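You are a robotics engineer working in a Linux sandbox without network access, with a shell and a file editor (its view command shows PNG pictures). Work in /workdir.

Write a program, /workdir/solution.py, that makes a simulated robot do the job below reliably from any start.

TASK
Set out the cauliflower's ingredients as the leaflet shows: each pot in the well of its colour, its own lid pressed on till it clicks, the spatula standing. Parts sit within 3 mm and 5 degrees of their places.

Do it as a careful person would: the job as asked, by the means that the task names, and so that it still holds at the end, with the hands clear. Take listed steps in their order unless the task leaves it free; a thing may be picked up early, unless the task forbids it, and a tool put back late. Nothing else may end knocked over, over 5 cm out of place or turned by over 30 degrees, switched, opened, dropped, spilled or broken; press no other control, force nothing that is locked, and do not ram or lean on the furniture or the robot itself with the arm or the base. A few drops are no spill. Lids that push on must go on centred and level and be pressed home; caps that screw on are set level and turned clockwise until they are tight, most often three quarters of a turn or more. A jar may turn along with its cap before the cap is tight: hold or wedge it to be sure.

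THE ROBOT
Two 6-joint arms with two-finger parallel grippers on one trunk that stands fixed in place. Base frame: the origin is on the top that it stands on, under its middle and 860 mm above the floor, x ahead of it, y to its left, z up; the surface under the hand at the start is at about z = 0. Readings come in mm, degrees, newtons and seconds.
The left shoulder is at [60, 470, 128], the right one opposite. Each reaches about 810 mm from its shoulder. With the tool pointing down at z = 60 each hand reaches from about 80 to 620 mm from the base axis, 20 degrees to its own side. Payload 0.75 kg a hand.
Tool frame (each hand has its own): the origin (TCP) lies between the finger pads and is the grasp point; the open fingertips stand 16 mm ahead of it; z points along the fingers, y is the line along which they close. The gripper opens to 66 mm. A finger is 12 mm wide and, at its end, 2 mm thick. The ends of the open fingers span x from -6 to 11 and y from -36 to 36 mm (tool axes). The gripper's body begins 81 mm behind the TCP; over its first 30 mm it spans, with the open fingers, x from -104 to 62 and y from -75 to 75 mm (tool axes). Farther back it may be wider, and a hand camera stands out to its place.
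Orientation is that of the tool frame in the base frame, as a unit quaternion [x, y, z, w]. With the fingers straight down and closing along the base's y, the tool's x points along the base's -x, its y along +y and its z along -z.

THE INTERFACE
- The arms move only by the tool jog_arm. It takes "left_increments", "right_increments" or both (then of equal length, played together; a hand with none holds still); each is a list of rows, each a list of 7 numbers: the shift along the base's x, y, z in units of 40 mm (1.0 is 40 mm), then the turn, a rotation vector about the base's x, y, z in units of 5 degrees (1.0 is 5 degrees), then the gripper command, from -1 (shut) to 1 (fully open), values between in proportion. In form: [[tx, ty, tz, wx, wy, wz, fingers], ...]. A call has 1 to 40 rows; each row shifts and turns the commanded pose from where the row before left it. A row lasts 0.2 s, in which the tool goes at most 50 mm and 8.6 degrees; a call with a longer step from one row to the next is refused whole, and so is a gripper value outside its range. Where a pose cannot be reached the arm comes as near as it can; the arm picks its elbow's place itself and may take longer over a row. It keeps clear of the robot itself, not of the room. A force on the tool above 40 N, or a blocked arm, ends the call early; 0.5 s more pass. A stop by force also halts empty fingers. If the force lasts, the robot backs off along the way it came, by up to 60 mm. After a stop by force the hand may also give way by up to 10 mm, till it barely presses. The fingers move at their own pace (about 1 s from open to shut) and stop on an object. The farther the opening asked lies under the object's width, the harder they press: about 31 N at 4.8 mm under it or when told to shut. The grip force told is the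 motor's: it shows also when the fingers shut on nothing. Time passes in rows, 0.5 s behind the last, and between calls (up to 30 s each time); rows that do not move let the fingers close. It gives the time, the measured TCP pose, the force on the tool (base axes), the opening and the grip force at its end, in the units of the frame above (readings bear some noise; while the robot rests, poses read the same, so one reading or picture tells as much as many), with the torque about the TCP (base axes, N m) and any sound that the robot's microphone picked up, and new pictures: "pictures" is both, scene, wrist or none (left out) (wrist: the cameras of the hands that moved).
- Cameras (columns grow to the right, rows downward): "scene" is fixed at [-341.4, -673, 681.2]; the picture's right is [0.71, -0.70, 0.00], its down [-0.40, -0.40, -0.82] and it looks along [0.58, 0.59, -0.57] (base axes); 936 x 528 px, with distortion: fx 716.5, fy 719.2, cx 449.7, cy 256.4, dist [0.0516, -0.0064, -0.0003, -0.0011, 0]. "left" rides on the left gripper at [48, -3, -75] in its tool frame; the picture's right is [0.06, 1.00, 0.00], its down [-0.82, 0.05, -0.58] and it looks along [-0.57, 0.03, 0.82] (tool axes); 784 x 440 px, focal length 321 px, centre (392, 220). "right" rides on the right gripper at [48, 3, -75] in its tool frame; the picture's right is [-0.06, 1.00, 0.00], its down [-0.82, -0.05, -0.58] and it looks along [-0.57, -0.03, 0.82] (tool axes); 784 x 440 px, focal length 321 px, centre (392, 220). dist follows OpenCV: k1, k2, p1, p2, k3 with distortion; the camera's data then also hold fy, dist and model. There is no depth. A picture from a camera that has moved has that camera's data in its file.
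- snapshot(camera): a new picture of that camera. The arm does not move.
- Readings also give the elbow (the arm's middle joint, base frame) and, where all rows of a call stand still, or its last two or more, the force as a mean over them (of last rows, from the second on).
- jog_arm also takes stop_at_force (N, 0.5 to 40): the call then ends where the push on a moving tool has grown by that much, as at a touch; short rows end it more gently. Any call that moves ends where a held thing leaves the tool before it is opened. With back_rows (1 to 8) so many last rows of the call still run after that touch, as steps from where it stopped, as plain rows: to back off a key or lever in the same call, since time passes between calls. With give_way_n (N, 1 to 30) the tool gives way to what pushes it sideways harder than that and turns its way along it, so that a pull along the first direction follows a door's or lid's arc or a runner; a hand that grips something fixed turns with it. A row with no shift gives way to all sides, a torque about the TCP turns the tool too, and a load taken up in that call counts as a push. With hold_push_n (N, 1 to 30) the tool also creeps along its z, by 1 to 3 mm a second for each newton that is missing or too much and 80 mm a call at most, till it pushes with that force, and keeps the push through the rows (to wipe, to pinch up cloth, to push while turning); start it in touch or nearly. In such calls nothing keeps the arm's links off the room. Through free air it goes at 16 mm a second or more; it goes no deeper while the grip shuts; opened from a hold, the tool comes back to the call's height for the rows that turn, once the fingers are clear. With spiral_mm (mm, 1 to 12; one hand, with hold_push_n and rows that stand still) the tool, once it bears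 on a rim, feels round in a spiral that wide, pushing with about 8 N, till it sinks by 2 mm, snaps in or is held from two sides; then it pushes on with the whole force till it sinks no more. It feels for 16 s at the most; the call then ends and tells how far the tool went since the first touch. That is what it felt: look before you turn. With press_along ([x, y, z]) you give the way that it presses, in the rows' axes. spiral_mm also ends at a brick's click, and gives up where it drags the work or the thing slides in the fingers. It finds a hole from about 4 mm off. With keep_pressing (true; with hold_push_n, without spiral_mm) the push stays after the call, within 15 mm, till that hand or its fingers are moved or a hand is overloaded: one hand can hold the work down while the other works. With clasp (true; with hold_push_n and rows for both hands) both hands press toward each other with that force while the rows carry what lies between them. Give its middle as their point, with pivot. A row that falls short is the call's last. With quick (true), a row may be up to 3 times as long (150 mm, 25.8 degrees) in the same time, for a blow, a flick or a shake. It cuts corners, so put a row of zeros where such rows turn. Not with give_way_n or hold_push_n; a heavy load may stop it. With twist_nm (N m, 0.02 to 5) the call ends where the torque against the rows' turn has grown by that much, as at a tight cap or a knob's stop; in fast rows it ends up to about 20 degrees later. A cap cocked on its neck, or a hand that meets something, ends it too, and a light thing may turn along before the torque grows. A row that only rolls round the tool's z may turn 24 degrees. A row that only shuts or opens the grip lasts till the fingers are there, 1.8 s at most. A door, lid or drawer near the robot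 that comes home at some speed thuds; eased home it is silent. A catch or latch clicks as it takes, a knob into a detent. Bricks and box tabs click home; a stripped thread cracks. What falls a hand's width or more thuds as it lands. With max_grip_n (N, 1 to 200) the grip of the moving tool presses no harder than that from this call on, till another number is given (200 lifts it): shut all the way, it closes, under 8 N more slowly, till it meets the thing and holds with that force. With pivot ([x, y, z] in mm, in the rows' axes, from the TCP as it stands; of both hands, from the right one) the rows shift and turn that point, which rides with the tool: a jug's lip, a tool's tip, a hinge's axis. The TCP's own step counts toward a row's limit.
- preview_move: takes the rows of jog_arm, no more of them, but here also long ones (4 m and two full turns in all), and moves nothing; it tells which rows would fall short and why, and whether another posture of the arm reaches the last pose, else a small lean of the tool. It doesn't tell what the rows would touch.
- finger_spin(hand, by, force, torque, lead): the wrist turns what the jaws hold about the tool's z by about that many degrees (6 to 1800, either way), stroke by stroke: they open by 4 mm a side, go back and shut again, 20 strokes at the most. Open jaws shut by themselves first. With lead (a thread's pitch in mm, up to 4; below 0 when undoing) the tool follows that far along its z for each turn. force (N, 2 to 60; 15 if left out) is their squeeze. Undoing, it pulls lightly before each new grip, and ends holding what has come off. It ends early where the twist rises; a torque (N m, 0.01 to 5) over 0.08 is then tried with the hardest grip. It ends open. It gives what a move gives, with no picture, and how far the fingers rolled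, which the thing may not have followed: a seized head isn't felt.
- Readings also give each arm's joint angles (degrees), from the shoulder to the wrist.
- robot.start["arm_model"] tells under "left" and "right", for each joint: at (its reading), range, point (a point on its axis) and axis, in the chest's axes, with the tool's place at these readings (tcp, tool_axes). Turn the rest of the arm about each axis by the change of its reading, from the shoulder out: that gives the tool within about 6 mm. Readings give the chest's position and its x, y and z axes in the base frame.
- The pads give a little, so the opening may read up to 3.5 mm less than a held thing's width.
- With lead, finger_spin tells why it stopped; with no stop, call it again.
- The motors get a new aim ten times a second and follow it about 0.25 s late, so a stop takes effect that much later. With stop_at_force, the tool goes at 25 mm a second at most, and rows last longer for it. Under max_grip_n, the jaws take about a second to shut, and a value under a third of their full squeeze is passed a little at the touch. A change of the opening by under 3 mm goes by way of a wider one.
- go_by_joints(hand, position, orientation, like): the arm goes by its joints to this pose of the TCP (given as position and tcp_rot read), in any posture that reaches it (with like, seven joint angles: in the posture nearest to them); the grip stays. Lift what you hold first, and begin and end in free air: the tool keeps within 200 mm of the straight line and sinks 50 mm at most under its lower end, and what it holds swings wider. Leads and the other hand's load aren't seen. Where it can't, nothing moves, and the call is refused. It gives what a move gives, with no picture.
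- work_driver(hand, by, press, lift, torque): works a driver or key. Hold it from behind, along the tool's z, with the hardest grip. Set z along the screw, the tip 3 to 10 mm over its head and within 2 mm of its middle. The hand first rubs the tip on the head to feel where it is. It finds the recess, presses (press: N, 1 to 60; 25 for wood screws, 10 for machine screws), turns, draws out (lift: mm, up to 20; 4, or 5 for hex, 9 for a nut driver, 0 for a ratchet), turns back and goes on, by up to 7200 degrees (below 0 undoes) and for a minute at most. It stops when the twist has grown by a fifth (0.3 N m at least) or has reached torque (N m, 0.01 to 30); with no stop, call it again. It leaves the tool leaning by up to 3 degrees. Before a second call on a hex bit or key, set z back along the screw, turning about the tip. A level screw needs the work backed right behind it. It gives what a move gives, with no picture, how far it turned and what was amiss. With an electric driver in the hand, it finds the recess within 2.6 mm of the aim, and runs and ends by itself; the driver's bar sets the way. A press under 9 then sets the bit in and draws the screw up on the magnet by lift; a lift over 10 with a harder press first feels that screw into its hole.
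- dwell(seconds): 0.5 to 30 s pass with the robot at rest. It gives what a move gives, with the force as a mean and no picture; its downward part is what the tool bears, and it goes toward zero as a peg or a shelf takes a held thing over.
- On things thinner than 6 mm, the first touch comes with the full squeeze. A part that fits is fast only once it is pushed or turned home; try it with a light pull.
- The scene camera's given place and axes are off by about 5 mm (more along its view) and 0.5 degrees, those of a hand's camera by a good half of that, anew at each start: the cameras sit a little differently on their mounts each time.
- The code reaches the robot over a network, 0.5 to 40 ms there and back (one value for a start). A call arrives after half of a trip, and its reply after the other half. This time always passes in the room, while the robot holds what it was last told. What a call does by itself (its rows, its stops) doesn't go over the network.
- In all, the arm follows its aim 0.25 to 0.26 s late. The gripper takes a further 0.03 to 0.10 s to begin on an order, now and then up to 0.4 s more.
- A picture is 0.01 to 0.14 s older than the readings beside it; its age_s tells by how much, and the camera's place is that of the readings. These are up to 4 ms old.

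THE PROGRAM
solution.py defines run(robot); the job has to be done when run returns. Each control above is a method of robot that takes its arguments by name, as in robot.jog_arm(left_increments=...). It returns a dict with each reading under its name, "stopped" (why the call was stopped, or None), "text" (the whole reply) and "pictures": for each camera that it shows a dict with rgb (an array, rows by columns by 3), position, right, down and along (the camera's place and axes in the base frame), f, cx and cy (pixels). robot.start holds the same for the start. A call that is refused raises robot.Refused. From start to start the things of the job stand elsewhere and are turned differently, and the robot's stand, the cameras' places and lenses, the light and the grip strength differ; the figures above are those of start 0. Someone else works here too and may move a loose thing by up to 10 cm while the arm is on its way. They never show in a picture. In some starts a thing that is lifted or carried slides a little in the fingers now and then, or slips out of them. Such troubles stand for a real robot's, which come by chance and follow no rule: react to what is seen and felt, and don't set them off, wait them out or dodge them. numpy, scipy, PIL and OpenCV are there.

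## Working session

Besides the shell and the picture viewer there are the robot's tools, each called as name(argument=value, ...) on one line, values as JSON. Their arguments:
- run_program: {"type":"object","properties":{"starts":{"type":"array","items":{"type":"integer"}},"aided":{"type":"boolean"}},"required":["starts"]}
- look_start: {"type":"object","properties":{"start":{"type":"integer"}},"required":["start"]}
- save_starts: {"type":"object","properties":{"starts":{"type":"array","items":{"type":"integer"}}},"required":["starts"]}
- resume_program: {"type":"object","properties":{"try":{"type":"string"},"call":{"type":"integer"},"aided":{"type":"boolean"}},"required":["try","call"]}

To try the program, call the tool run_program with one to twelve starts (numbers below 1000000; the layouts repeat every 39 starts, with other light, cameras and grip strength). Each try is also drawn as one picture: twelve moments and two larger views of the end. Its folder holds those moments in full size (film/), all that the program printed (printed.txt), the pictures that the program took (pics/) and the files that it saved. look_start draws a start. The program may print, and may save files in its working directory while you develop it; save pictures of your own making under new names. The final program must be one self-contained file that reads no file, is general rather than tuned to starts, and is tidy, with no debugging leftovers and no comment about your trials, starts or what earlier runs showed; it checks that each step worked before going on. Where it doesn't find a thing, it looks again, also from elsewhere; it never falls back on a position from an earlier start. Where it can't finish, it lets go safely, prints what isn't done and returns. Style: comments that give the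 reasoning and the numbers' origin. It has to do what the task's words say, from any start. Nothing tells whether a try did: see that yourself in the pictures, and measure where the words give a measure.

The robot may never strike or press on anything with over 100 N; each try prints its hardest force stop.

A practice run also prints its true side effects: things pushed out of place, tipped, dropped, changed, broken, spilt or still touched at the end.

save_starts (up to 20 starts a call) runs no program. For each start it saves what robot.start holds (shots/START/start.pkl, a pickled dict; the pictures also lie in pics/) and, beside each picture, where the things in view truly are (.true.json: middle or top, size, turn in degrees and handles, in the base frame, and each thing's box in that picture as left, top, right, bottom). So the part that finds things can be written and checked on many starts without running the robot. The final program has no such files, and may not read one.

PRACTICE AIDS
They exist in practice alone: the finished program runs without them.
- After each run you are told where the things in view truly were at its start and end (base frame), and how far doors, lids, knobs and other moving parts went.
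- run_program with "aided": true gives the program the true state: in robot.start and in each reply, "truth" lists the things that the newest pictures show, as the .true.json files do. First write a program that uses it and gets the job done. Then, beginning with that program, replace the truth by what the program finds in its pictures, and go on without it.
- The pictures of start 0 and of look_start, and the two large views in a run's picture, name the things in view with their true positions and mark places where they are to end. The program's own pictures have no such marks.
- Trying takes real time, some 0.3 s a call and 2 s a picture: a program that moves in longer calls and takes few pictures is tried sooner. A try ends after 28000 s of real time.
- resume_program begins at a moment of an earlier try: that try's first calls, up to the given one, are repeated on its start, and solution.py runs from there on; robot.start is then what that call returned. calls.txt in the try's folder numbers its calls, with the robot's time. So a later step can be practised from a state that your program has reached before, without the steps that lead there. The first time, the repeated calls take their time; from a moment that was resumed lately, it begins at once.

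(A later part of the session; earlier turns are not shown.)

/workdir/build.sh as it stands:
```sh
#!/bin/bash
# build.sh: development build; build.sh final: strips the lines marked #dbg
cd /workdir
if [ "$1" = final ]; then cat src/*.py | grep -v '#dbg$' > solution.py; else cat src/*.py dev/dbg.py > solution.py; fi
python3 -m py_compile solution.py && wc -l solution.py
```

```bash
cd /workdir && sed -n 1,330p src/60_job.py
```

```text
# --------------------------------------------------------------------------------------- job


def hand_pose(position, heading, pitch=0.0):
    """A tool pose that faces along a heading; a positive pitch points the fingers ahead."""
    return Pose(position, about_z(heading) @ about_y(-pitch) @ DOWN)


class Station:
    """The robot's knowledge of the table, and the moves and looks that keep it up to date."""

    def __init__(self, robot):
        self.calibration, self.block, self.sounds = Calibration(), Block(), []
        self.arms = [Arm(robot, side, self.calibration, self.sounds) for side in ("left", "right")]
        self.pots = {colour: Round(self.block, "pot", colour) for colour in COLOURS}
        self.lids = {colour: Round(self.block, "lid", colour) for colour in COLOURS}
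        # Till the spatula has been seen, the arms keep clear of the space above its holder.
        spatula = Spatula(self.block)
        spatula.last_seen = upright([*HOLDER[:2], BOARD[2] + SPATULA_LENGTH])
        self.parts = [*self.pots.values(), *self.lids.values(), spatula]    # in the leaflet's order
        self.grip = None        # the hold on the part that is being carried
        self.working = None     # the arm that is out over the table

    # ---- getting about

    def room(self, without=None):
        without = without or (self.grip and self.grip.part)
        return Room(self.calibration, self.block, [p for p in self.parts if p is not without])

    def park(self):
        if self.working:
            self.travel(self.working, self.working.parking, picture=False)
        self.working = None

    def travel(self, arm, end, picture=True):
        """Takes an arm to a pose by the roomiest way, if need be by way of its parking place."""
        if self.working is not arm:
            self.park()
        self.working, arm.local = arm, np.zeros(6)
        points = self.grip.loaded() if self.grip else hand_points(max(arm.width, arm.opening))
        room, stride = self.room(), 22 if self.grip else 34
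        cost, path = room.route(arm, arm.pose, end, points, stride)
        if cost > 2:
            (a, out), (b, back) = (room.route(arm, *way, points, stride)
                                   for way in ((arm.pose, arm.parking), (arm.parking, end)))
            if a + b + 1 < cost:
                cost, path = a + b, out + back
        note("  route", cost, path and len(path))  #dbg
        if path is None:
            raise Trouble("no clear way for the arm")
        arm.follow(path, rest=2 * picture, picture=picture)

    def look(self, arm):
        """The hand camera's view, its pose made exact on whatever rings it shows."""
        view, carried = arm.view(), self.grip and self.grip.part
        hidden = [p.pose @ p.shape for p in self.parts if p.pose and p is not carried]
        if carried:
            hidden.append(arm.pose_at(arm.q) @ self.grip.held @ carried.shape)
        for again in (False, True):
            pose, information, count, due = fit_rings(view, self.block, 1.5 * MODEL_SCATTER, hidden,
                                                      (6, 3, 2))
            agrees = count > 0.6 * due and length(pose.p - view.pose.p) < 4
            if agrees or again or due < 2.5 or not self.follow_block(view, hidden):
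                break
        view.pose = pose
        if agrees and count > 2.5:
            self.calibration.add(arm, view.mount, view.pose, information)
        arm.local = arm.pose_at(arm.q).step_to(view.pose @ view.mount.inverse())
        keep_view(self, arm, view, (count, due))  #dbg
        return view

    def follow_block(self, view, hidden):
        """Finds the block anew after it has been shifted on the board; whether that worked."""
        starts = [self.block.pose]
        seen = find_block(view)
        if seen:
            starts.append(level(view.pose @ seen.inverse()))
        for start in starts:
            pose, _, count, due = fit_rings(view, Block(start), [10, 10, 0.5, 0.002, 0.002, 0.05],
                                            hidden, (20, 12, 6, 3, 2))
            if count > max(2, 0.7 * due):
                shift = level(view.pose @ pose.inverse() @ start) @ self.block.pose.inverse()
                note("BLOCK MOVED", shift.p, rotvec(shift.R) / DEG)  #dbg
                self.block.pose = shift @ self.block.pose
                for part in self.parts:
                    if part.placed:
                        part.pose = shift @ part.pose
                return True
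        return False

    # ---- calibration

    def sight_block(self, arm):
        """Takes a picture with an arm that is not calibrated yet, and learns from the rings."""
        calibration, view = self.calibration, arm.view()
        seen = find_block(view)
        if seen is None and not any(s[0] is arm for s in calibration.sightings):
            return None
        if not calibration.sightings:
            turn = level(seen @ view.pose.inverse()).R
            calibration.base = Pose((seen.p - turn @ view.pose.p) * [1, 1, 0], turn)
        view.pose = seen or view.pose
        view.pose, information, count, due = fit_rings(view, self.block, [6] * 3 + [2 * DEG] * 3,
                                                       reaches=(14, 8, 4, 2, 2))
        keep_view(self, arm, view, (count, due))  #dbg
        if count < 3:
            return None
        calibration.add(arm, view.mount, view.pose, information, rounds=3)
        return view

    def find_station(self, arm):
        """Looks for the block from high up, where nothing can be in the way."""
        side = np.sign(arm.linkage.shoulder[1])
        for x, y, heading, pitch in ((230, 130, 0, -8), (190, 200, -25, 0), (300, 100, 0, -8),
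                                     (200, 100, -45, 0), (260, 280, 0, -10), (170, 140, 0, -12)):
            end = hand_pose([x, side * y, 290], side * heading * DEG, pitch * DEG)  # in the base frame
            arm.follow(arm.arc(arm.pose, self.calibration.base @ end, 34), rest=2, picture=True)
            view = self.sight_block(arm)
            if view:
                return view
        raise Trouble("the block is not to be seen")

    def within_reach(self, arm, table):
        """Clear tool poses from rows of x, y, z, heading and pitch, mirrored and drawn in to suit."""
        side, room, points = np.sign(arm.linkage.shoulder[1]), self.room(), hand_points(FULL_OPENING)
        for x, y, z, heading, pitch in table:
            pose = hand_pose([x, side * y, z], side * heading * DEG, pitch * DEG)
            inward = 15 * unit((arm.shoulder - pose.p) * [1, 1, 0]) - 3 * EZ
            for drawn in (pose + k * inward for k in range(15)):
                if arm.ease(drawn) > 2 * DEG and room.clearance(arm, drawn, points) > 14:
                    yield drawn
                    break

    def calibrate(self, arm):
        """Finds the arm's errors, its camera's colour cast, and its fingers in the picture."""
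        self.park()
        self.working = arm
        views = [self.find_station(arm)]
        for pose in self.within_reach(arm, (        # postures that differ in every joint
                (-60, 20, 215, -25, 14), (-25, 120, 190, -80, 10), (-10, 60, 170, 15, 0),
                (-110, 40, 140, -20, 28), (-70, 130, 130, -50, 0), (0, 90, 230, -10, -8),
                (-90, 90, 200, -40, 12), (-40, 150, 220, -60, 8))):
            if len(views) < 6:
                self.travel(arm, pose)
                views += filter(None, [self.sight_block(arm)])
        casts = [c for c in (colour_cast(v, self.block) for v in views) if c is not None]
        if len(casts) < 3:
            raise Trouble("too few sights of the block to calibrate on")
        arm.balance[:] = np.exp(np.median(casts, 0))
        # In the mean of the pictures the fingers stay sharp and the background evens out.
        picture = dict(rgb=np.mean([v.rgb for v in views], 0), f=views[0].focal,
                       cx=views[0].centre[0], cy=views[0].centre[1])
        mount = views[-1].mount
        place = fit_fingers(View(picture, mount, arm.balance), arm.width)
        if place is None:
            raise Trouble("the fingers are not to be made out")
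        arm.camera_shift = place - mount.p
        self.calibration.sightings = [(a, q, m + arm.camera_shift * (a is arm), *rest)
                                      for a, q, m, *rest in self.calibration.sightings]
        self.calibration.solve(3)
        note("calibrated", arm.side, len(views), arm.camera_shift, arm.balance, arm.figures[:8] / DEG)  #dbg

    # ---- finding things

    def overviews(self, arm):
        """High poses from which the arm's camera covers its side of the table."""
        return list(self.within_reach(arm, (
            (-110, 260, 290, 0, -14), (60, 310, 300, 0, -8), (50, 150, 270, 0, 0),
            (-130, 110, 270, -20, -12), (-20, 230, 290, -90, -5), (-20, 330, 290, 30, -5),
            (90, 230, 300, -60, 0), (-150, 330, 290, 0, -22))))

    def register(self, views, colours):
        """Notes where the views show loose parts of these colours. Gives those that they show."""
        seen = []
        for colour in colours:
            for part, (merit, pose) in detect(self.parts, colour, views).items():
                note("found", part.name, merit, part.middle(pose), pose.axis)  #dbg
                if merit > 0.55 or part.pose is None:
                    part.pose = pose
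                    part.sightings = [v for v in views if part.in_sight(v) > 0.7][-3:]
                    seen.append(part)
        return seen

    def rise(self, arm):
        """Takes an arm from wherever it starts straight up, and then to its parking place."""
        arm.anchor()
        high = arm.pose + EZ * max(0, 300 - arm.pose.p[2])
        arm.follow(arm.line(arm.pose, high, 34) + arm.arc(high, arm.parking, 34), rest=0)

    def survey(self, arm, views):
        """Has an arm look over its side of the table, and adds its views to the list."""
        for pose in self.overviews(arm)[:4]:
            self.travel(arm, pose)
            views.append(self.look(arm))

    def search(self, part):
        """Looks for a part where it was last seen, and then over the whole table."""
        last = part.last_seen.p if part.last_seen else EY * (300 if part.kind == "pot" else -300)
        stands = [(arm, pose) for arm in sorted(self.arms, key=lambda a: length(a.shoulder - last))
                  for pose in sorted(self.overviews(arm), key=lambda p: length(p.p - last))]
        if part.last_seen:
            stands.insert(0, self.viewpoint(last * [1, 1, 0] + 30 * EZ, 0, 270))
        views, best = [], 0
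        for arm, stand in stands:
            arm.opening = FULL_OPENING
            self.travel(arm, stand)
            views = views[-2:] + [self.look(arm)]
            merit, pose = detect(self.parts, part.colour, views).get(part, (0, None))
            note("search", part.name, merit, pose and (part.middle(pose), pose.axis))  #dbg
            if merit > best:
                best, found = merit, (pose, [v for v in views if part.in_sight(v, pose) > 0.7])
            if best > 0.52:     # a fainter likeness is followed up only if nothing better shows
                break
        if not best:
            part.attempts += 2      # all has been looked at, so there is little hope in repeating it
            raise Trouble(f"the {part.name} is not to be found")
        part.pose, part.sightings = found

    def viewpoint(self, point, swing, distance=175, along=EZ):
        """An arm and a clear pose from which its camera sees a point, roughly along an axis."""
        room, points, choices = self.room(), hand_points(FULL_OPENING), []
        for arm, turn, pitch, away in product(self.arms, np.arange(-120, 121, 30) * DEG,
                                              np.array([0, 15, 30, -12, -25]) * DEG, (175, 215, 270)):
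            hand = hand_pose(point, arm.bearing(point) + turn, pitch)
            # The point is to lie on the camera's ray that passes just beyond the fingertips.
            eye = hand.R @ unit(np.array([0.42, 0, -0.9]))
            cost = (abs(turn - swing) + 1.5 * abs(pitch) + abs(away - distance) / 100
                    + length(point - arm.shoulder) / 200 + 0.2 * (arm is not self.working)
                    + 6 * ramp(abs(eye @ along), 0.6, 0.2))
            choices.append((cost, arm, hand + (away * eye - hand.R @ arm.mounts[-1].p)))
        for _, arm, hand in sorted(choices, key=lambda c: c[0]):
            if arm.ease(hand) > 2 * DEG and room.clearance(arm, hand, points) > 8:
                return arm, hand
        raise Trouble("no arm can get a look at that place")

    def look_at(self, *where):
        arm, hand = self.viewpoint(*where)
        arm.opening = FULL_OPENING
        self.travel(arm, hand)
        return self.look(arm)

    def locate(self, part):
        """Brings the part's pose up to date from near, wherever it has got to."""
        doubted = False
        for swing in np.array([0, 60, -60, 30, -30, 0]) * DEG:
            if part.pose is None:
                self.search(part)
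            # Only a look at one of its ends tells which way round a toppled pot lies.
            along = part.pose.axis if swing and part.kind == "pot" else EZ
            view = self.look_at(part.pose @ (-part.patch[1] * EZ), swing, 175, along)
            refit = part.fit([view], part.pose, 4, 0.1, 4)
            stayed = part.merit([view], refit) > 0.45 and length(refit.p - part.pose.p) < 8
            views = part.sightings[-3:] + [view] if stayed else [view]
            merit, pose = detect(self.parts, part.colour, [view], views[:-1]).get(part, (0, None))
            if merit < 0.5 and stayed and part.belief(views, refit) > merit:
                merit, pose = part.belief(views, refit), refit
            note("locate", part.name, merit, len(views), pose and (part.middle(pose), pose.axis), part.paint_shown(view))  #dbg
            if merit < 0.5 and not stayed and not doubted and part.paint_shown(view) > 0.2:
                doubted = True      # its paint is still there, and one view may just be poor
            elif merit < 0.42:
                doubted = False
                part.lose()
            else:
                part.pose, part.sightings = pose, views
                self.keep_track(view, part)
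                # A part that does not stand flat is seen from two sides before it is believed.
                if merit > 0.5 and (pose.axis[2] > 0.999 or (swing and len(views) > 1)):
                    return
        if part.pose is None:
            raise Trouble(f"the {part.name} cannot be made out")

    def keep_track(self, view, near):
        """Notices loose parts about another one that are not, or no longer, where they were."""
        gone = {p.colour for p in self.parts if not p.placed and (
            p.pose is None or p.in_sight(view) > 0.9 and length(p.pose.p - near.pose.p) < 160
            and p.merit([view], p.fit([view], p.pose, 3, 0.05, 3)) < 0.35)}
        self.register([view], gone - {near.colour})


class Job(Station):
    """The handling of the parts."""

    def settle(self, arm, goal, tolerance, tip=np.zeros(3), way=EZ):
        """Brings a point of the tool to its goal in free air, within a tolerance sideways."""
        slant = arm.slant(goal, way)
        for _ in range(3):
            arm.follow(arm.line(arm.pose, goal + slant, 10) + [goal + slant, goal + slant / 2, goal])
            miss = arm.pose @ tip - goal @ tip
            note("  settle", about_z(-arm.bearing(goal.p)) @ miss)  #dbg
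            if length(miss * [1, 1, 0.4]) < tolerance:
                break

    def listen(self, part=None):
        """Whether the lid being fitted is fast. It snaps as it takes and pops if it is wrenched
        loose again, so the last sound counts. A pop at another time puts every lid in doubt."""
        if self.sounds and part and part.kind == "lid":
            part.snapped = self.sounds[-1] != "pop"
        elif "pop" in self.sounds:
            for lid in self.lids.values():
                lid.snapped = lid.placed = False
        self.sounds.clear()
        return bool(part and part.snapped)

    # ---- taking hold

    def pick(self, grip, pose):
        """Takes hold of the part, which is known to within a few millimetres to have this pose.

        The hand does not follow the roll of a part that has fallen; gives that roll.
        """
        arm, part, hand = grip.arm, grip.part, grip.hand(pose)
        room, points, back = self.room(part), hand_points(FULL_OPENING), retreat(hand)
        height = next((h for h in (45, 35, 28) if arm.ease(hand + h * back) > 0
                       and room.clearance(arm, hand + h * back, points) > 3), 22)
        arm.opening = grip.opening
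        self.travel(arm, hand + height * back)
        view = self.look(arm)
        planned, flat = pose, abs(pose.axis[2]) > 0.9999 and part.kind != "spatula"
        views, fallen = part.sightings[-2:] + [view], pose.axis[2] < 0.7
        pose = part.fit(views, part.pose if fallen else pose, np.array([3, 3, 0.4 if flat else 3]),
                        1e-3 if flat else 0.06, 3)
        if flat:
            pose = part.fit([view], pose, np.array([2, 2, 0.1]), 1e-3, 1)
        elif fallen and part.kind == "spatula":
            pose = part.settled(views, pose)
        note("hover", part.name, part.merit([view], pose), pose.p - part.pose.p, pose.axis)  #dbg
        # Seen from above, the spatula's blade and a lid's underside show few clear edges.
        least = 0.2 if part.kind == "spatula" or pose.axis[2] < -0.5 else 0.33
        if part.merit([view], pose) < least + 0.15 * ramp(length(pose.p - part.pose.p), 1.5, 4):
            part.lose()
```

```bash
cd /workdir && sed -n 331,620p src/60_job.py; cat src/90_run.py
```

```text
            self.register([view], [part.colour])
            raise Trouble(f"the {part.name} is no longer where it was")
        part.pose = pose
        if fallen:
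            pose = Pose(pose.p, turn_onto(planned.axis, pose.axis) @ planned.R)
        hand = grip.hand(pose)
        aimed = hand.p
        self.settle(arm, hand + 19 * back, 1.8, way=back)
        for again in (False, True):
            arm.follow(arm.line(arm.pose, hand, 7), free=False)
            miss = arm.pose.p - aimed
            note("at grasp", about_z(-arm.bearing(hand.p)) @ miss, arm.pose.step_to(hand)[3:] / DEG)  #dbg
            if length(miss) > 5:
                raise Trouble(f"the fingers did not get down round the {part.name}")
            if length(miss) < 2 or again:
                break
            hand = hand + -0.7 * miss
            arm.follow(arm.line(arm.pose, hand + 12 * back, 7), rest=0)
        part.handled, part.sightings = True, []
        arm.set_fingers(0.0)
        note("gripped", arm.width, arm.reply[arm.side + "_gripper_force"], arm.pose.step_to(hand)[:3])  #dbg
        if not -5 < arm.width - grip.width < 2:     # the pads give by up to 3.5 mm
            raise Trouble(f"the fingers did not close on the {part.name}")
        held = arm.pose.inverse() @ part.pose
        held.p[1] -= (arm.pose.inverse() @ aimed)[1]    # the fingers centre it and turn it square
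        square = held.axis * ([0, 1, 0] if isinstance(grip, EndGrip) else [1, 0, 1])
        grip.held = Pose(held.p, turn_onto(held.axis, square) @ held.R)
        self.grip = grip
        return pose.inverse() @ part.pose

    def measure_hold(self, end):
        """Looks how the part sits in the fingers, and whether it can still be set down so."""
        grip, arm, part = self.grip, self.grip.arm, self.grip.part
        if arm.width < grip.width - 6:
            raise Trouble(f"the {part.name} has slipped out")
        view = self.look(arm)
        view.pose = view.mount
        merit, held = part.fit_held(view, grip.held)
        note("hold", merit, held.p, "moved", held.p - grip.held.p, angle(held.axis, grip.held.axis) / DEG, grip.arm.width)  #dbg
        if merit > 0.35:
            grip.held = held
        hand = grip.hand(end)
        if arm.ease(hand) < -3 * DEG or self.room().clearance(arm, hand, hand_points(grip.opening)) < -3:
            raise Trouble(f"the {part.name} has slid too far in the fingers")

    # ---- putting in place

    def lower(self, grip, goal, above, push):
        """Lowers the part to a height above its goal and pushes; gives the height reached."""
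        arm, hand = grip.arm, grip.hand(goal + above * EZ)
        path = arm.line(arm.pose, hand, 4) if arm.pose.p[2] - hand.p[2] > 3 else []
        arm.follow(path + [hand], free=False, push=np.r_[np.zeros(len(path)), push])
        now = arm.pose @ grip.held
        note("  lower %g %gN" % (above, push), now @ (-grip.part.height * EZ) - goal @ (-grip.part.height * EZ), now.axis[:2] / DEG, np.array(arm.reply[arm.side + "_force"]))  #dbg
        return now.p[2] - goal.p[2]

    def lift(self, arm, height, picture=False):
        arm.relax()
        arm.follow(arm.line(arm.pose, arm.pose + height * EZ, 6), rest=2, picture=picture)

    def fit_in(self, end):
        """Lowers the held part into its well, or a lid into its pot, pushes it home and lets go."""
        grip, arm, part = self.grip, self.grip.arm, self.grip.part
        self.travel(arm, grip.hand(end + (part.entry + 16) * EZ))
        self.listen()
        pot = self.pots[part.colour] if part.height == LID_HEIGHT else None
        # If the aim that was measured fails twice, the places round it are tried.
        for offset in [np.zeros(3)] * 2 + list(1.5 * spokes(EZ, 4)):
            self.measure_hold(end)
            goal = Pose(part.home.p + offset, end.R)
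            if pot:     # it has some play in its well
                goal = goal + np.clip(pot.pose.p - pot.home.p, -WELL_PLAY, WELL_PLAY) * [1, 1, 0]
            foot = grip.held @ (-part.height * EZ)
            self.settle(arm, grip.hand(goal + (part.entry + 4) * EZ), 0.9, foot)
            # A light probe first: on the rim the part stays at its entry depth.
            height = self.lower(grip, goal, max(part.entry - 7, 0), 2)
            if height < part.entry - 2.5:
                for push in (6, 10) if pot else (3, 8):     # much more slides it in the fingers
                    if height > -4 and not (self.listen(part) if pot else height < 0.8):
                        height = self.lower(grip, goal, 0, push)
                if pot and height < -4:
                    pot.lose()
                    raise Trouble(f"the {pot.name} is not under its lid")
                if height < 4:      # a lid that is in is never lifted again: its pot may come along
                    return self.release(goal, 6)
            self.lift(arm, part.entry + 14 - height, picture=True)
        raise Trouble(f"the {part.name} does not go in")

    def put_down(self, end):
        """Sets the held part down on a free spot."""
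        grip, arm = self.grip, self.grip.arm
        self.travel(arm, grip.hand(end + 20 * EZ))
        self.measure_hold(end)
        self.settle(arm, grip.hand(end + 5 * EZ), 2.0)
        self.lower(grip, end, 0, 2)
        self.release(end, 8)

    def release(self, pose, room):
        """Takes the load off, opens each finger by some millimetres and backs away."""
        arm, part = self.grip.arm, self.grip.part
        arm.relax()
        part.pose, opening, self.grip = pose, min(self.grip.width + 2 * room, FULL_OPENING), None
        arm.set_fingers(opening)
        arm.follow(arm.line(arm.pose, arm.pose + 32 * retreat(arm.pose), 10), rest=2, picture=True)

    def press(self, lid):
        """Presses a lid that lies in its pot home with the shut fingertips, harder and harder."""
        touches = Planner(self.arms, self.room(lid), lid).picks(lid.home, Planner.FITTING, Touch)
        if not touches:
            raise Trouble(f"no way to press the {lid.name}")
        _, touch, goal = touches[0]
        touch.arm.opening = touch.opening
        self.travel(touch.arm, touch.hand(goal + 25 * EZ))
        self.look(touch.arm)
        self.settle(touch.arm, touch.hand(goal + 8 * EZ), 1.5)
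        self.listen(lid)
        for push in (6, 12, 18, 24):    # with the joints' friction that reads just short of a stop
            height = self.lower(touch, goal, 0, push)
            if self.sounds or height < -4:
                break
        else:       # a lid that is right down and stays silent under all that had snapped before
            lid.snapped |= height < 2
        self.lift(touch.arm, 30)

    # ---- checking

    def shown_in_place(self, part, views):
        """Whether the views show the part in its place, well within the task's 3 mm and 5 degrees."""
        near = part.kind != "spatula"       # the fingers may still be round it
        pose = part.fit(views, part.pose, 1.5, 0.04, 2.5, held=near)
        # One view tells the distance to a thing only half as well as its place across the line of sight.
        ray = unit(views[0].pose.p - pose.p) * (len(views) == 1)
        distance, turn = part.miss(pose + -0.5 * ray * ((pose.p - part.home.p) @ ray))
        merit = part.merit(views, pose, held=near)
        note("check", part.name, len(views), merit, distance, turn / DEG, pose.p - part.home.p, pose.axis[:2] / DEG)  #dbg
        if merit < (0.55 if part.kind == "lid" else 0.4):
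            return False
        part.pose = pose
        return distance < 2.3 and turn < 3.5 * DEG

    def verify(self, part, views=()):
        """Looks from up to three more sides until the part is seen to be in its place.

        One view can't tell how the tall spatula leans along its line of sight, so that takes two.
        """
        views, tall = list(views), part.kind == "spatula"
        for swing in (None, 70 * DEG, 0, -70 * DEG) if views else (0, 70 * DEG, -70 * DEG):
            if swing is not None:
                views.append(self.look_at(part.home @ (-part.patch[1] * EZ), swing, 215))
            if len(views) > tall and self.shown_in_place(part, views[-1 - tall:]):
                return True
        return False

    def finish(self, part, views=()):
        """Decides whether the part is in its place; a lid that lies there is first pressed home."""
        def close():
            distance, turn = part.miss(part.pose)
            return distance < 4.5 and turn < 8 * DEG

        part.placed = close() and self.verify(part, views)
        if part.kind == "lid":
            if not (self.listen(part) and part.placed) and close():
                part.placed = False
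                self.press(part)
                part.placed = self.verify(part) and self.listen(part)
            if not part.placed:
                self.join(part)
        return part.placed

    def join(self, lid):
        """From now on treats a lid that has snapped on and its pot as one."""
        pot = self.pots[lid.colour]
        if self.listen(lid) and pot in self.parts:
            lid.take_in(pot)
            self.parts.remove(pot)

    def inspect(self):
        """Looks once more at all that has been placed; what is not right counts as loose again."""
        self.listen()
        for part in self.parts:
            if part.placed and not (part.kind == "pot" and self.lids[part.colour].placed):
                part.placed = self.verify(part)

    # ---- the whole

    def carry(self, part):
        """One carry: to the part's place if the hand can do that, else a stage on the way."""
        self.locate(part)
        if part.handled and self.finish(part):
            return
        if part.height == LID_HEIGHT and part.tried and part.miss(part.pose)[0] > 60:
            pot = self.pots[part.colour]    # the last try may have upset it
            pot.placed = self.verify(pot)
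            if not pot.placed:
                return
        grip, start, end, into_well = Planner(self.arms, self.room(part), part).plan()
        note("plan", part.name, grip.arm.side, grip.pitch / DEG, grip.hand(start).p, grip.hand(start).axis, grip.hand(end).p, grip.hand(end).axis, into_well)  #dbg
        part.tried += [grip.hand(start), grip.hand(end)]
        end = end @ self.pick(grip, start)
        if into_well:
            self.fit_in(end)
            self.finish(part, [self.look(grip.arm)])
        else:
            self.put_down(end)
            del part.tried[-2:]

    def let_go(self, at_once):
        """Sets down what is still held, and gets the open hand clear."""
        arm, grip = self.working, self.grip
        arm.relax()
        if grip and arm.width > grip.width / 2:
            part, pose = grip.part, arm.pose @ grip.held
            offset = pose.p - part.home.p
            seated = length(offset[:2]) < 4 and -4 < offset[2] < part.entry - 2.5
            if not (at_once or seated or abs(part.gaps(pose).min()) < 2):
                self.lift(arm, 25)
                arm.anchor()
                if part.kind == "lid":
                    self.join(part)
                planner = Planner([arm], self.room(), part)
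                for spot in planner.standing(arm.pose.p):
                    end = grip.best_turn(planner.room, spot)[1]
                    if end:
                        return self.put_down(end)
            self.release(pose, 6)
        else:
            if grip:
                grip.part.pose, self.grip = grip.part.resting((arm.pose @ grip.held).p, EZ), None
                grip.part.lose()
            arm.set_fingers(max(arm.opening, min(arm.width + 12, FULL_OPENING)))
            if arm.pose.p[2] < 150:
                arm.follow(arm.line(arm.pose, arm.pose + 40 * retreat(arm.pose), 10), free=False)
        arm.anchor()

    def attempt(self, step, *arguments):
        """Does a step; if that fails, says why and frees the hand. Gives whether it worked."""
        try:
            step(*arguments)
            return True
        except (Trouble, np.linalg.LinAlgError, cv2.error) as trouble:  # a fit may be degenerate
            print("Trouble:", trouble)
            note("TROUBLE", trouble)  #dbg
        for at_once in (False, False, True) if self.working else ():
            try:
                self.let_go(at_once)
                break
            except Trouble as trouble:
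                print("Trouble in letting go:", trouble)
                note("TROUBLE2", trouble)  #dbg
        return False

    def insist(self, step, *arguments):
        return any(self.attempt(step, *arguments) for _ in range(3))

    def prepare(self):
        """Calibrates both arms and finds the parts. Gives whether the work can begin."""
        if not all(self.insist(self.rise, arm) for arm in self.arms):
            return False
        views = []
        for arm in self.arms:
            if not self.insist(self.calibrate, arm):
                return False
            self.attempt(self.survey, arm, views)
        self.register(views, WELLS)
        return True

    def next_part(self, patience):
        """The first part in the leaflet's order that is still loose and worth another attempt."""
        return next((p for p in self.parts if not p.placed and p.attempts < patience
                     and (p.kind != "lid" or self.pots[p.colour].placed)), None)

    def assemble(self):
        """Places all parts. One that gives much trouble waits till the others are out of its way."""
        for patience in (7, 12, 15, 15):
            while part := self.next_part(patience):
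                part.attempts += 1
                self.attempt(self.carry, part)
            if self.attempt(self.inspect) and not self.next_part(15):
                break


def run(robot):
    job = Job(robot)
    if job.prepare():
        job.assemble()
    job.insist(job.park)
    undone = [part.name for part in job.parts if not part.placed]
    print("Not done: " + ", ".join(undone) if undone else "All parts are in their places.")
```

```bash
cd /workdir && ./build.sh && sed -n 1,60p dev/bench.py && ls runs | tail -15
```

```text
2317 solution.py
"""bench.py [-h] [-n N] runs..: single-view detection against truth (h: all loose parts count as handled)"""
import sys; sys.path.insert(0,'/workdir/dev')
from vw import *
from cs import truth_parts, origin_of
from multiprocessing import Pool
args=sys.argv[1:]; handled='-h' in args; N=int(args[args.index('-n')+1]) if '-n' in args else 25
runs=[a for a in args if 'start' in a]
def one(run):
    V=views(run); o=origin_of(V); bal={d['side']:d['balance'] for d in V}; R=[]; F=[]
    V=[d for d in V[12:110] if not d['held'] and d['truth']]
    for d in V[::max(1,len(V)//N)]:
        d['balance']=bal[d['side']]; v=mk(d); T=truth_parts(d,o)
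        parts=[Round(v.block,k,c) for k in('pot','lid') for c in COLOURS]+[Spatula(v.block)]
        for p in parts:
            p.handled=handled
            if p.name in T and length(T[p.name][0]-p.middle(p.home))<3: p.placed=True; p.pose=p.home
            elif p.name not in T and p.name in d['parts'] and d['parts'][p.name][2]: p.placed=True; p.pose=p.home
        for c in WELLS:
            own=[p for p in parts if p.colour==c and not p.placed]
            if all(c+k in T for k in(' pot',' lid')) and length(T[c+' pot'][0]-T[c+' lid'][0])<26: continue
            due=[p for p in own if p.name in T and length(T[p.name][0]-p.middle(p.home))>20 and v.scale(T[p.name][0])>1.0 and (T[p.name][0]-v.pose.p)@v.pose.axis>30 and p.in_sight(v,upright(T[p.name][0]+p.height/2*EZ))>.95]
            found=detect(parts,c,[v]) if own else {}
            for p in own:
                m,pose=found.get(p,(0,None)); err=length(p.middle(pose)-T[p.name][0]) if pose and p.name in T else 99
                if p in due: R.append((run,d['call'],p.name,m*(err<8),err,v.scale(T[p.name][0]),T[p.name][1],abs(np.degrees(np.arccos(np.clip(pose.axis[2],-1,1)))-T[p.name][1]) if pose else 0))
                if pose and err>=25 and (p.name in T) and v.scale(pose.p)>1: F.append((run,d['call'],p.name,round(m,2),p.middle(pose).round().tolist(),round(err)))
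    return R,F
if __name__=='__main__':
    with Pool(2) as pool: out=pool.map(one,runs)
    R=[r for a,_ in out for r in a]; F=[f for _,a in out for f in a]; pickle.dump((R,F),open('/tmp/bench.pkl','wb'))
    for near in (0,1):
        print('near' if near else 'far')
        for k in ('pot','lid','spatula'):
            print('  ',k,' | '.join('%s %d %.2f/%.2f'%(c[:3],len(m),*np.percentile(m,[10,50])) for c in WELLS for m in [[r[3] for r in R if r[2]==c+' '+k and (r[5]>1.6)==near]] if m))
    m=np.array([r[3] for r in R]); print('n',len(m),'missed',(m==0).sum(),'<.55',(m<.55).sum(),'err',np.percentile([r[4] for r in R if r[3]],[50,95]),'tilt err',np.percentile([r[7] for r in R if r[3]],[50,95,99]))
    print('low near',[(r[0][2:],r[1],r[2],round(float(r[3]),2)) for r in R if r[5]>1.6 and r[3]<.55][:14])
    print('false',len(F),'>.55:',sum(f[3]>.55 for f in F),[(f[0][2:],)+tuple(map(str,f[1:])) for f in sorted(F,key=lambda f:-f[3])[:8]])
026_start81
026_start82
026_start83
027_start84
027_start85
027_start86
027_start87
027_start88
027_start89
027_start90
027_start91
027_start92
027_start93
027_start94
027_start95
```

```bash
cd /workdir && time python3 dev/bench.py -n 14 027_start84 027_start86 027_start88 027_start90 027_start92 027_start94 026_start73 026_start77 2>&1 | cut -c1-900
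```

```text
far
   pot yel 1 0.66/0.66 | ora 2 0.64/0.65 | gre 1 0.60/0.60 | red 4 0.56/0.63 | blu 2 0.66/0.68
   lid pur 2 0.45/0.49 | tea 1 0.91/0.91 | yel 1 0.00/0.00 | ora 1 0.87/0.87 | gre 3 0.74/0.82 | red 6 0.21/0.77 | blu 5 0.65/0.80
   spatula pin 10 0.73/0.77
near
   pot pur 7 0.74/0.77 | tea 3 0.73/0.73 | yel 6 0.71/0.75 | ora 2 0.71/0.73 | gre 7 0.57/0.66 | red 3 0.57/0.70 | blu 6 0.60/0.72
   lid pur 5 0.76/0.84 | tea 3 0.85/0.86 | yel 5 0.33/0.87 | ora 4 0.80/0.84 | gre 3 0.84/0.84 | red 5 0.66/0.86 | blu 6 0.00/0.67
   spatula pin 7 0.00/0.00
n 111 missed 12 <.55 19 err [0.6  2.68] tilt err [0.   2.54 2.94]
low near [('7_start84', 275, 'blue lid', 0.0), ('7_start84', 311, 'blue lid', 0.0), ('7_start84', 354, 'pink spatula', 0.0), ('7_start86', 148, 'blue pot', 0.54), ('7_start86', 382, 'pink spatula', 0.0), ('7_start88', 338, 'pink spatula', 0.0), ('7_start88', 353, 'pink spatula', 0.0), ('7_start90', 237, 'pink spatula', 0.0), ('7_start90', 251, 'yellow lid', 0.0), ('7_start92', 134, 'red pot', 0.54), ('7_start94', 139, 'blue lid', 0.5), ('6_start73', 333, 'pink spatula', 0.0), ('6_start77', 347, 'pink spatula', 0.0)]
false 3 >.55: 0 [('6_start73', '328', 'pink spatula', '0.53', '[59.0, -309.0, 76.0]', '63'), ('7_start92', '403', 'pink spatula', '0.49', '[-31.0, -341.0, 80.0]', '79'), ('7_start90', '26', 'blue pot', '0.47', '[-59.0, 53.0, 71.0]', '216')]
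real	1m0.634s
user	1m45.739s
sys	0m4.183s
```

```bash
cd /workdir && ./build.sh && cat dev/drop4.py >> solution.py && python3 -m py_compile solution.py && rm -rf /tmp/src_028 && cp -r src /tmp/src_028
```

```text
2317 solution.py
```

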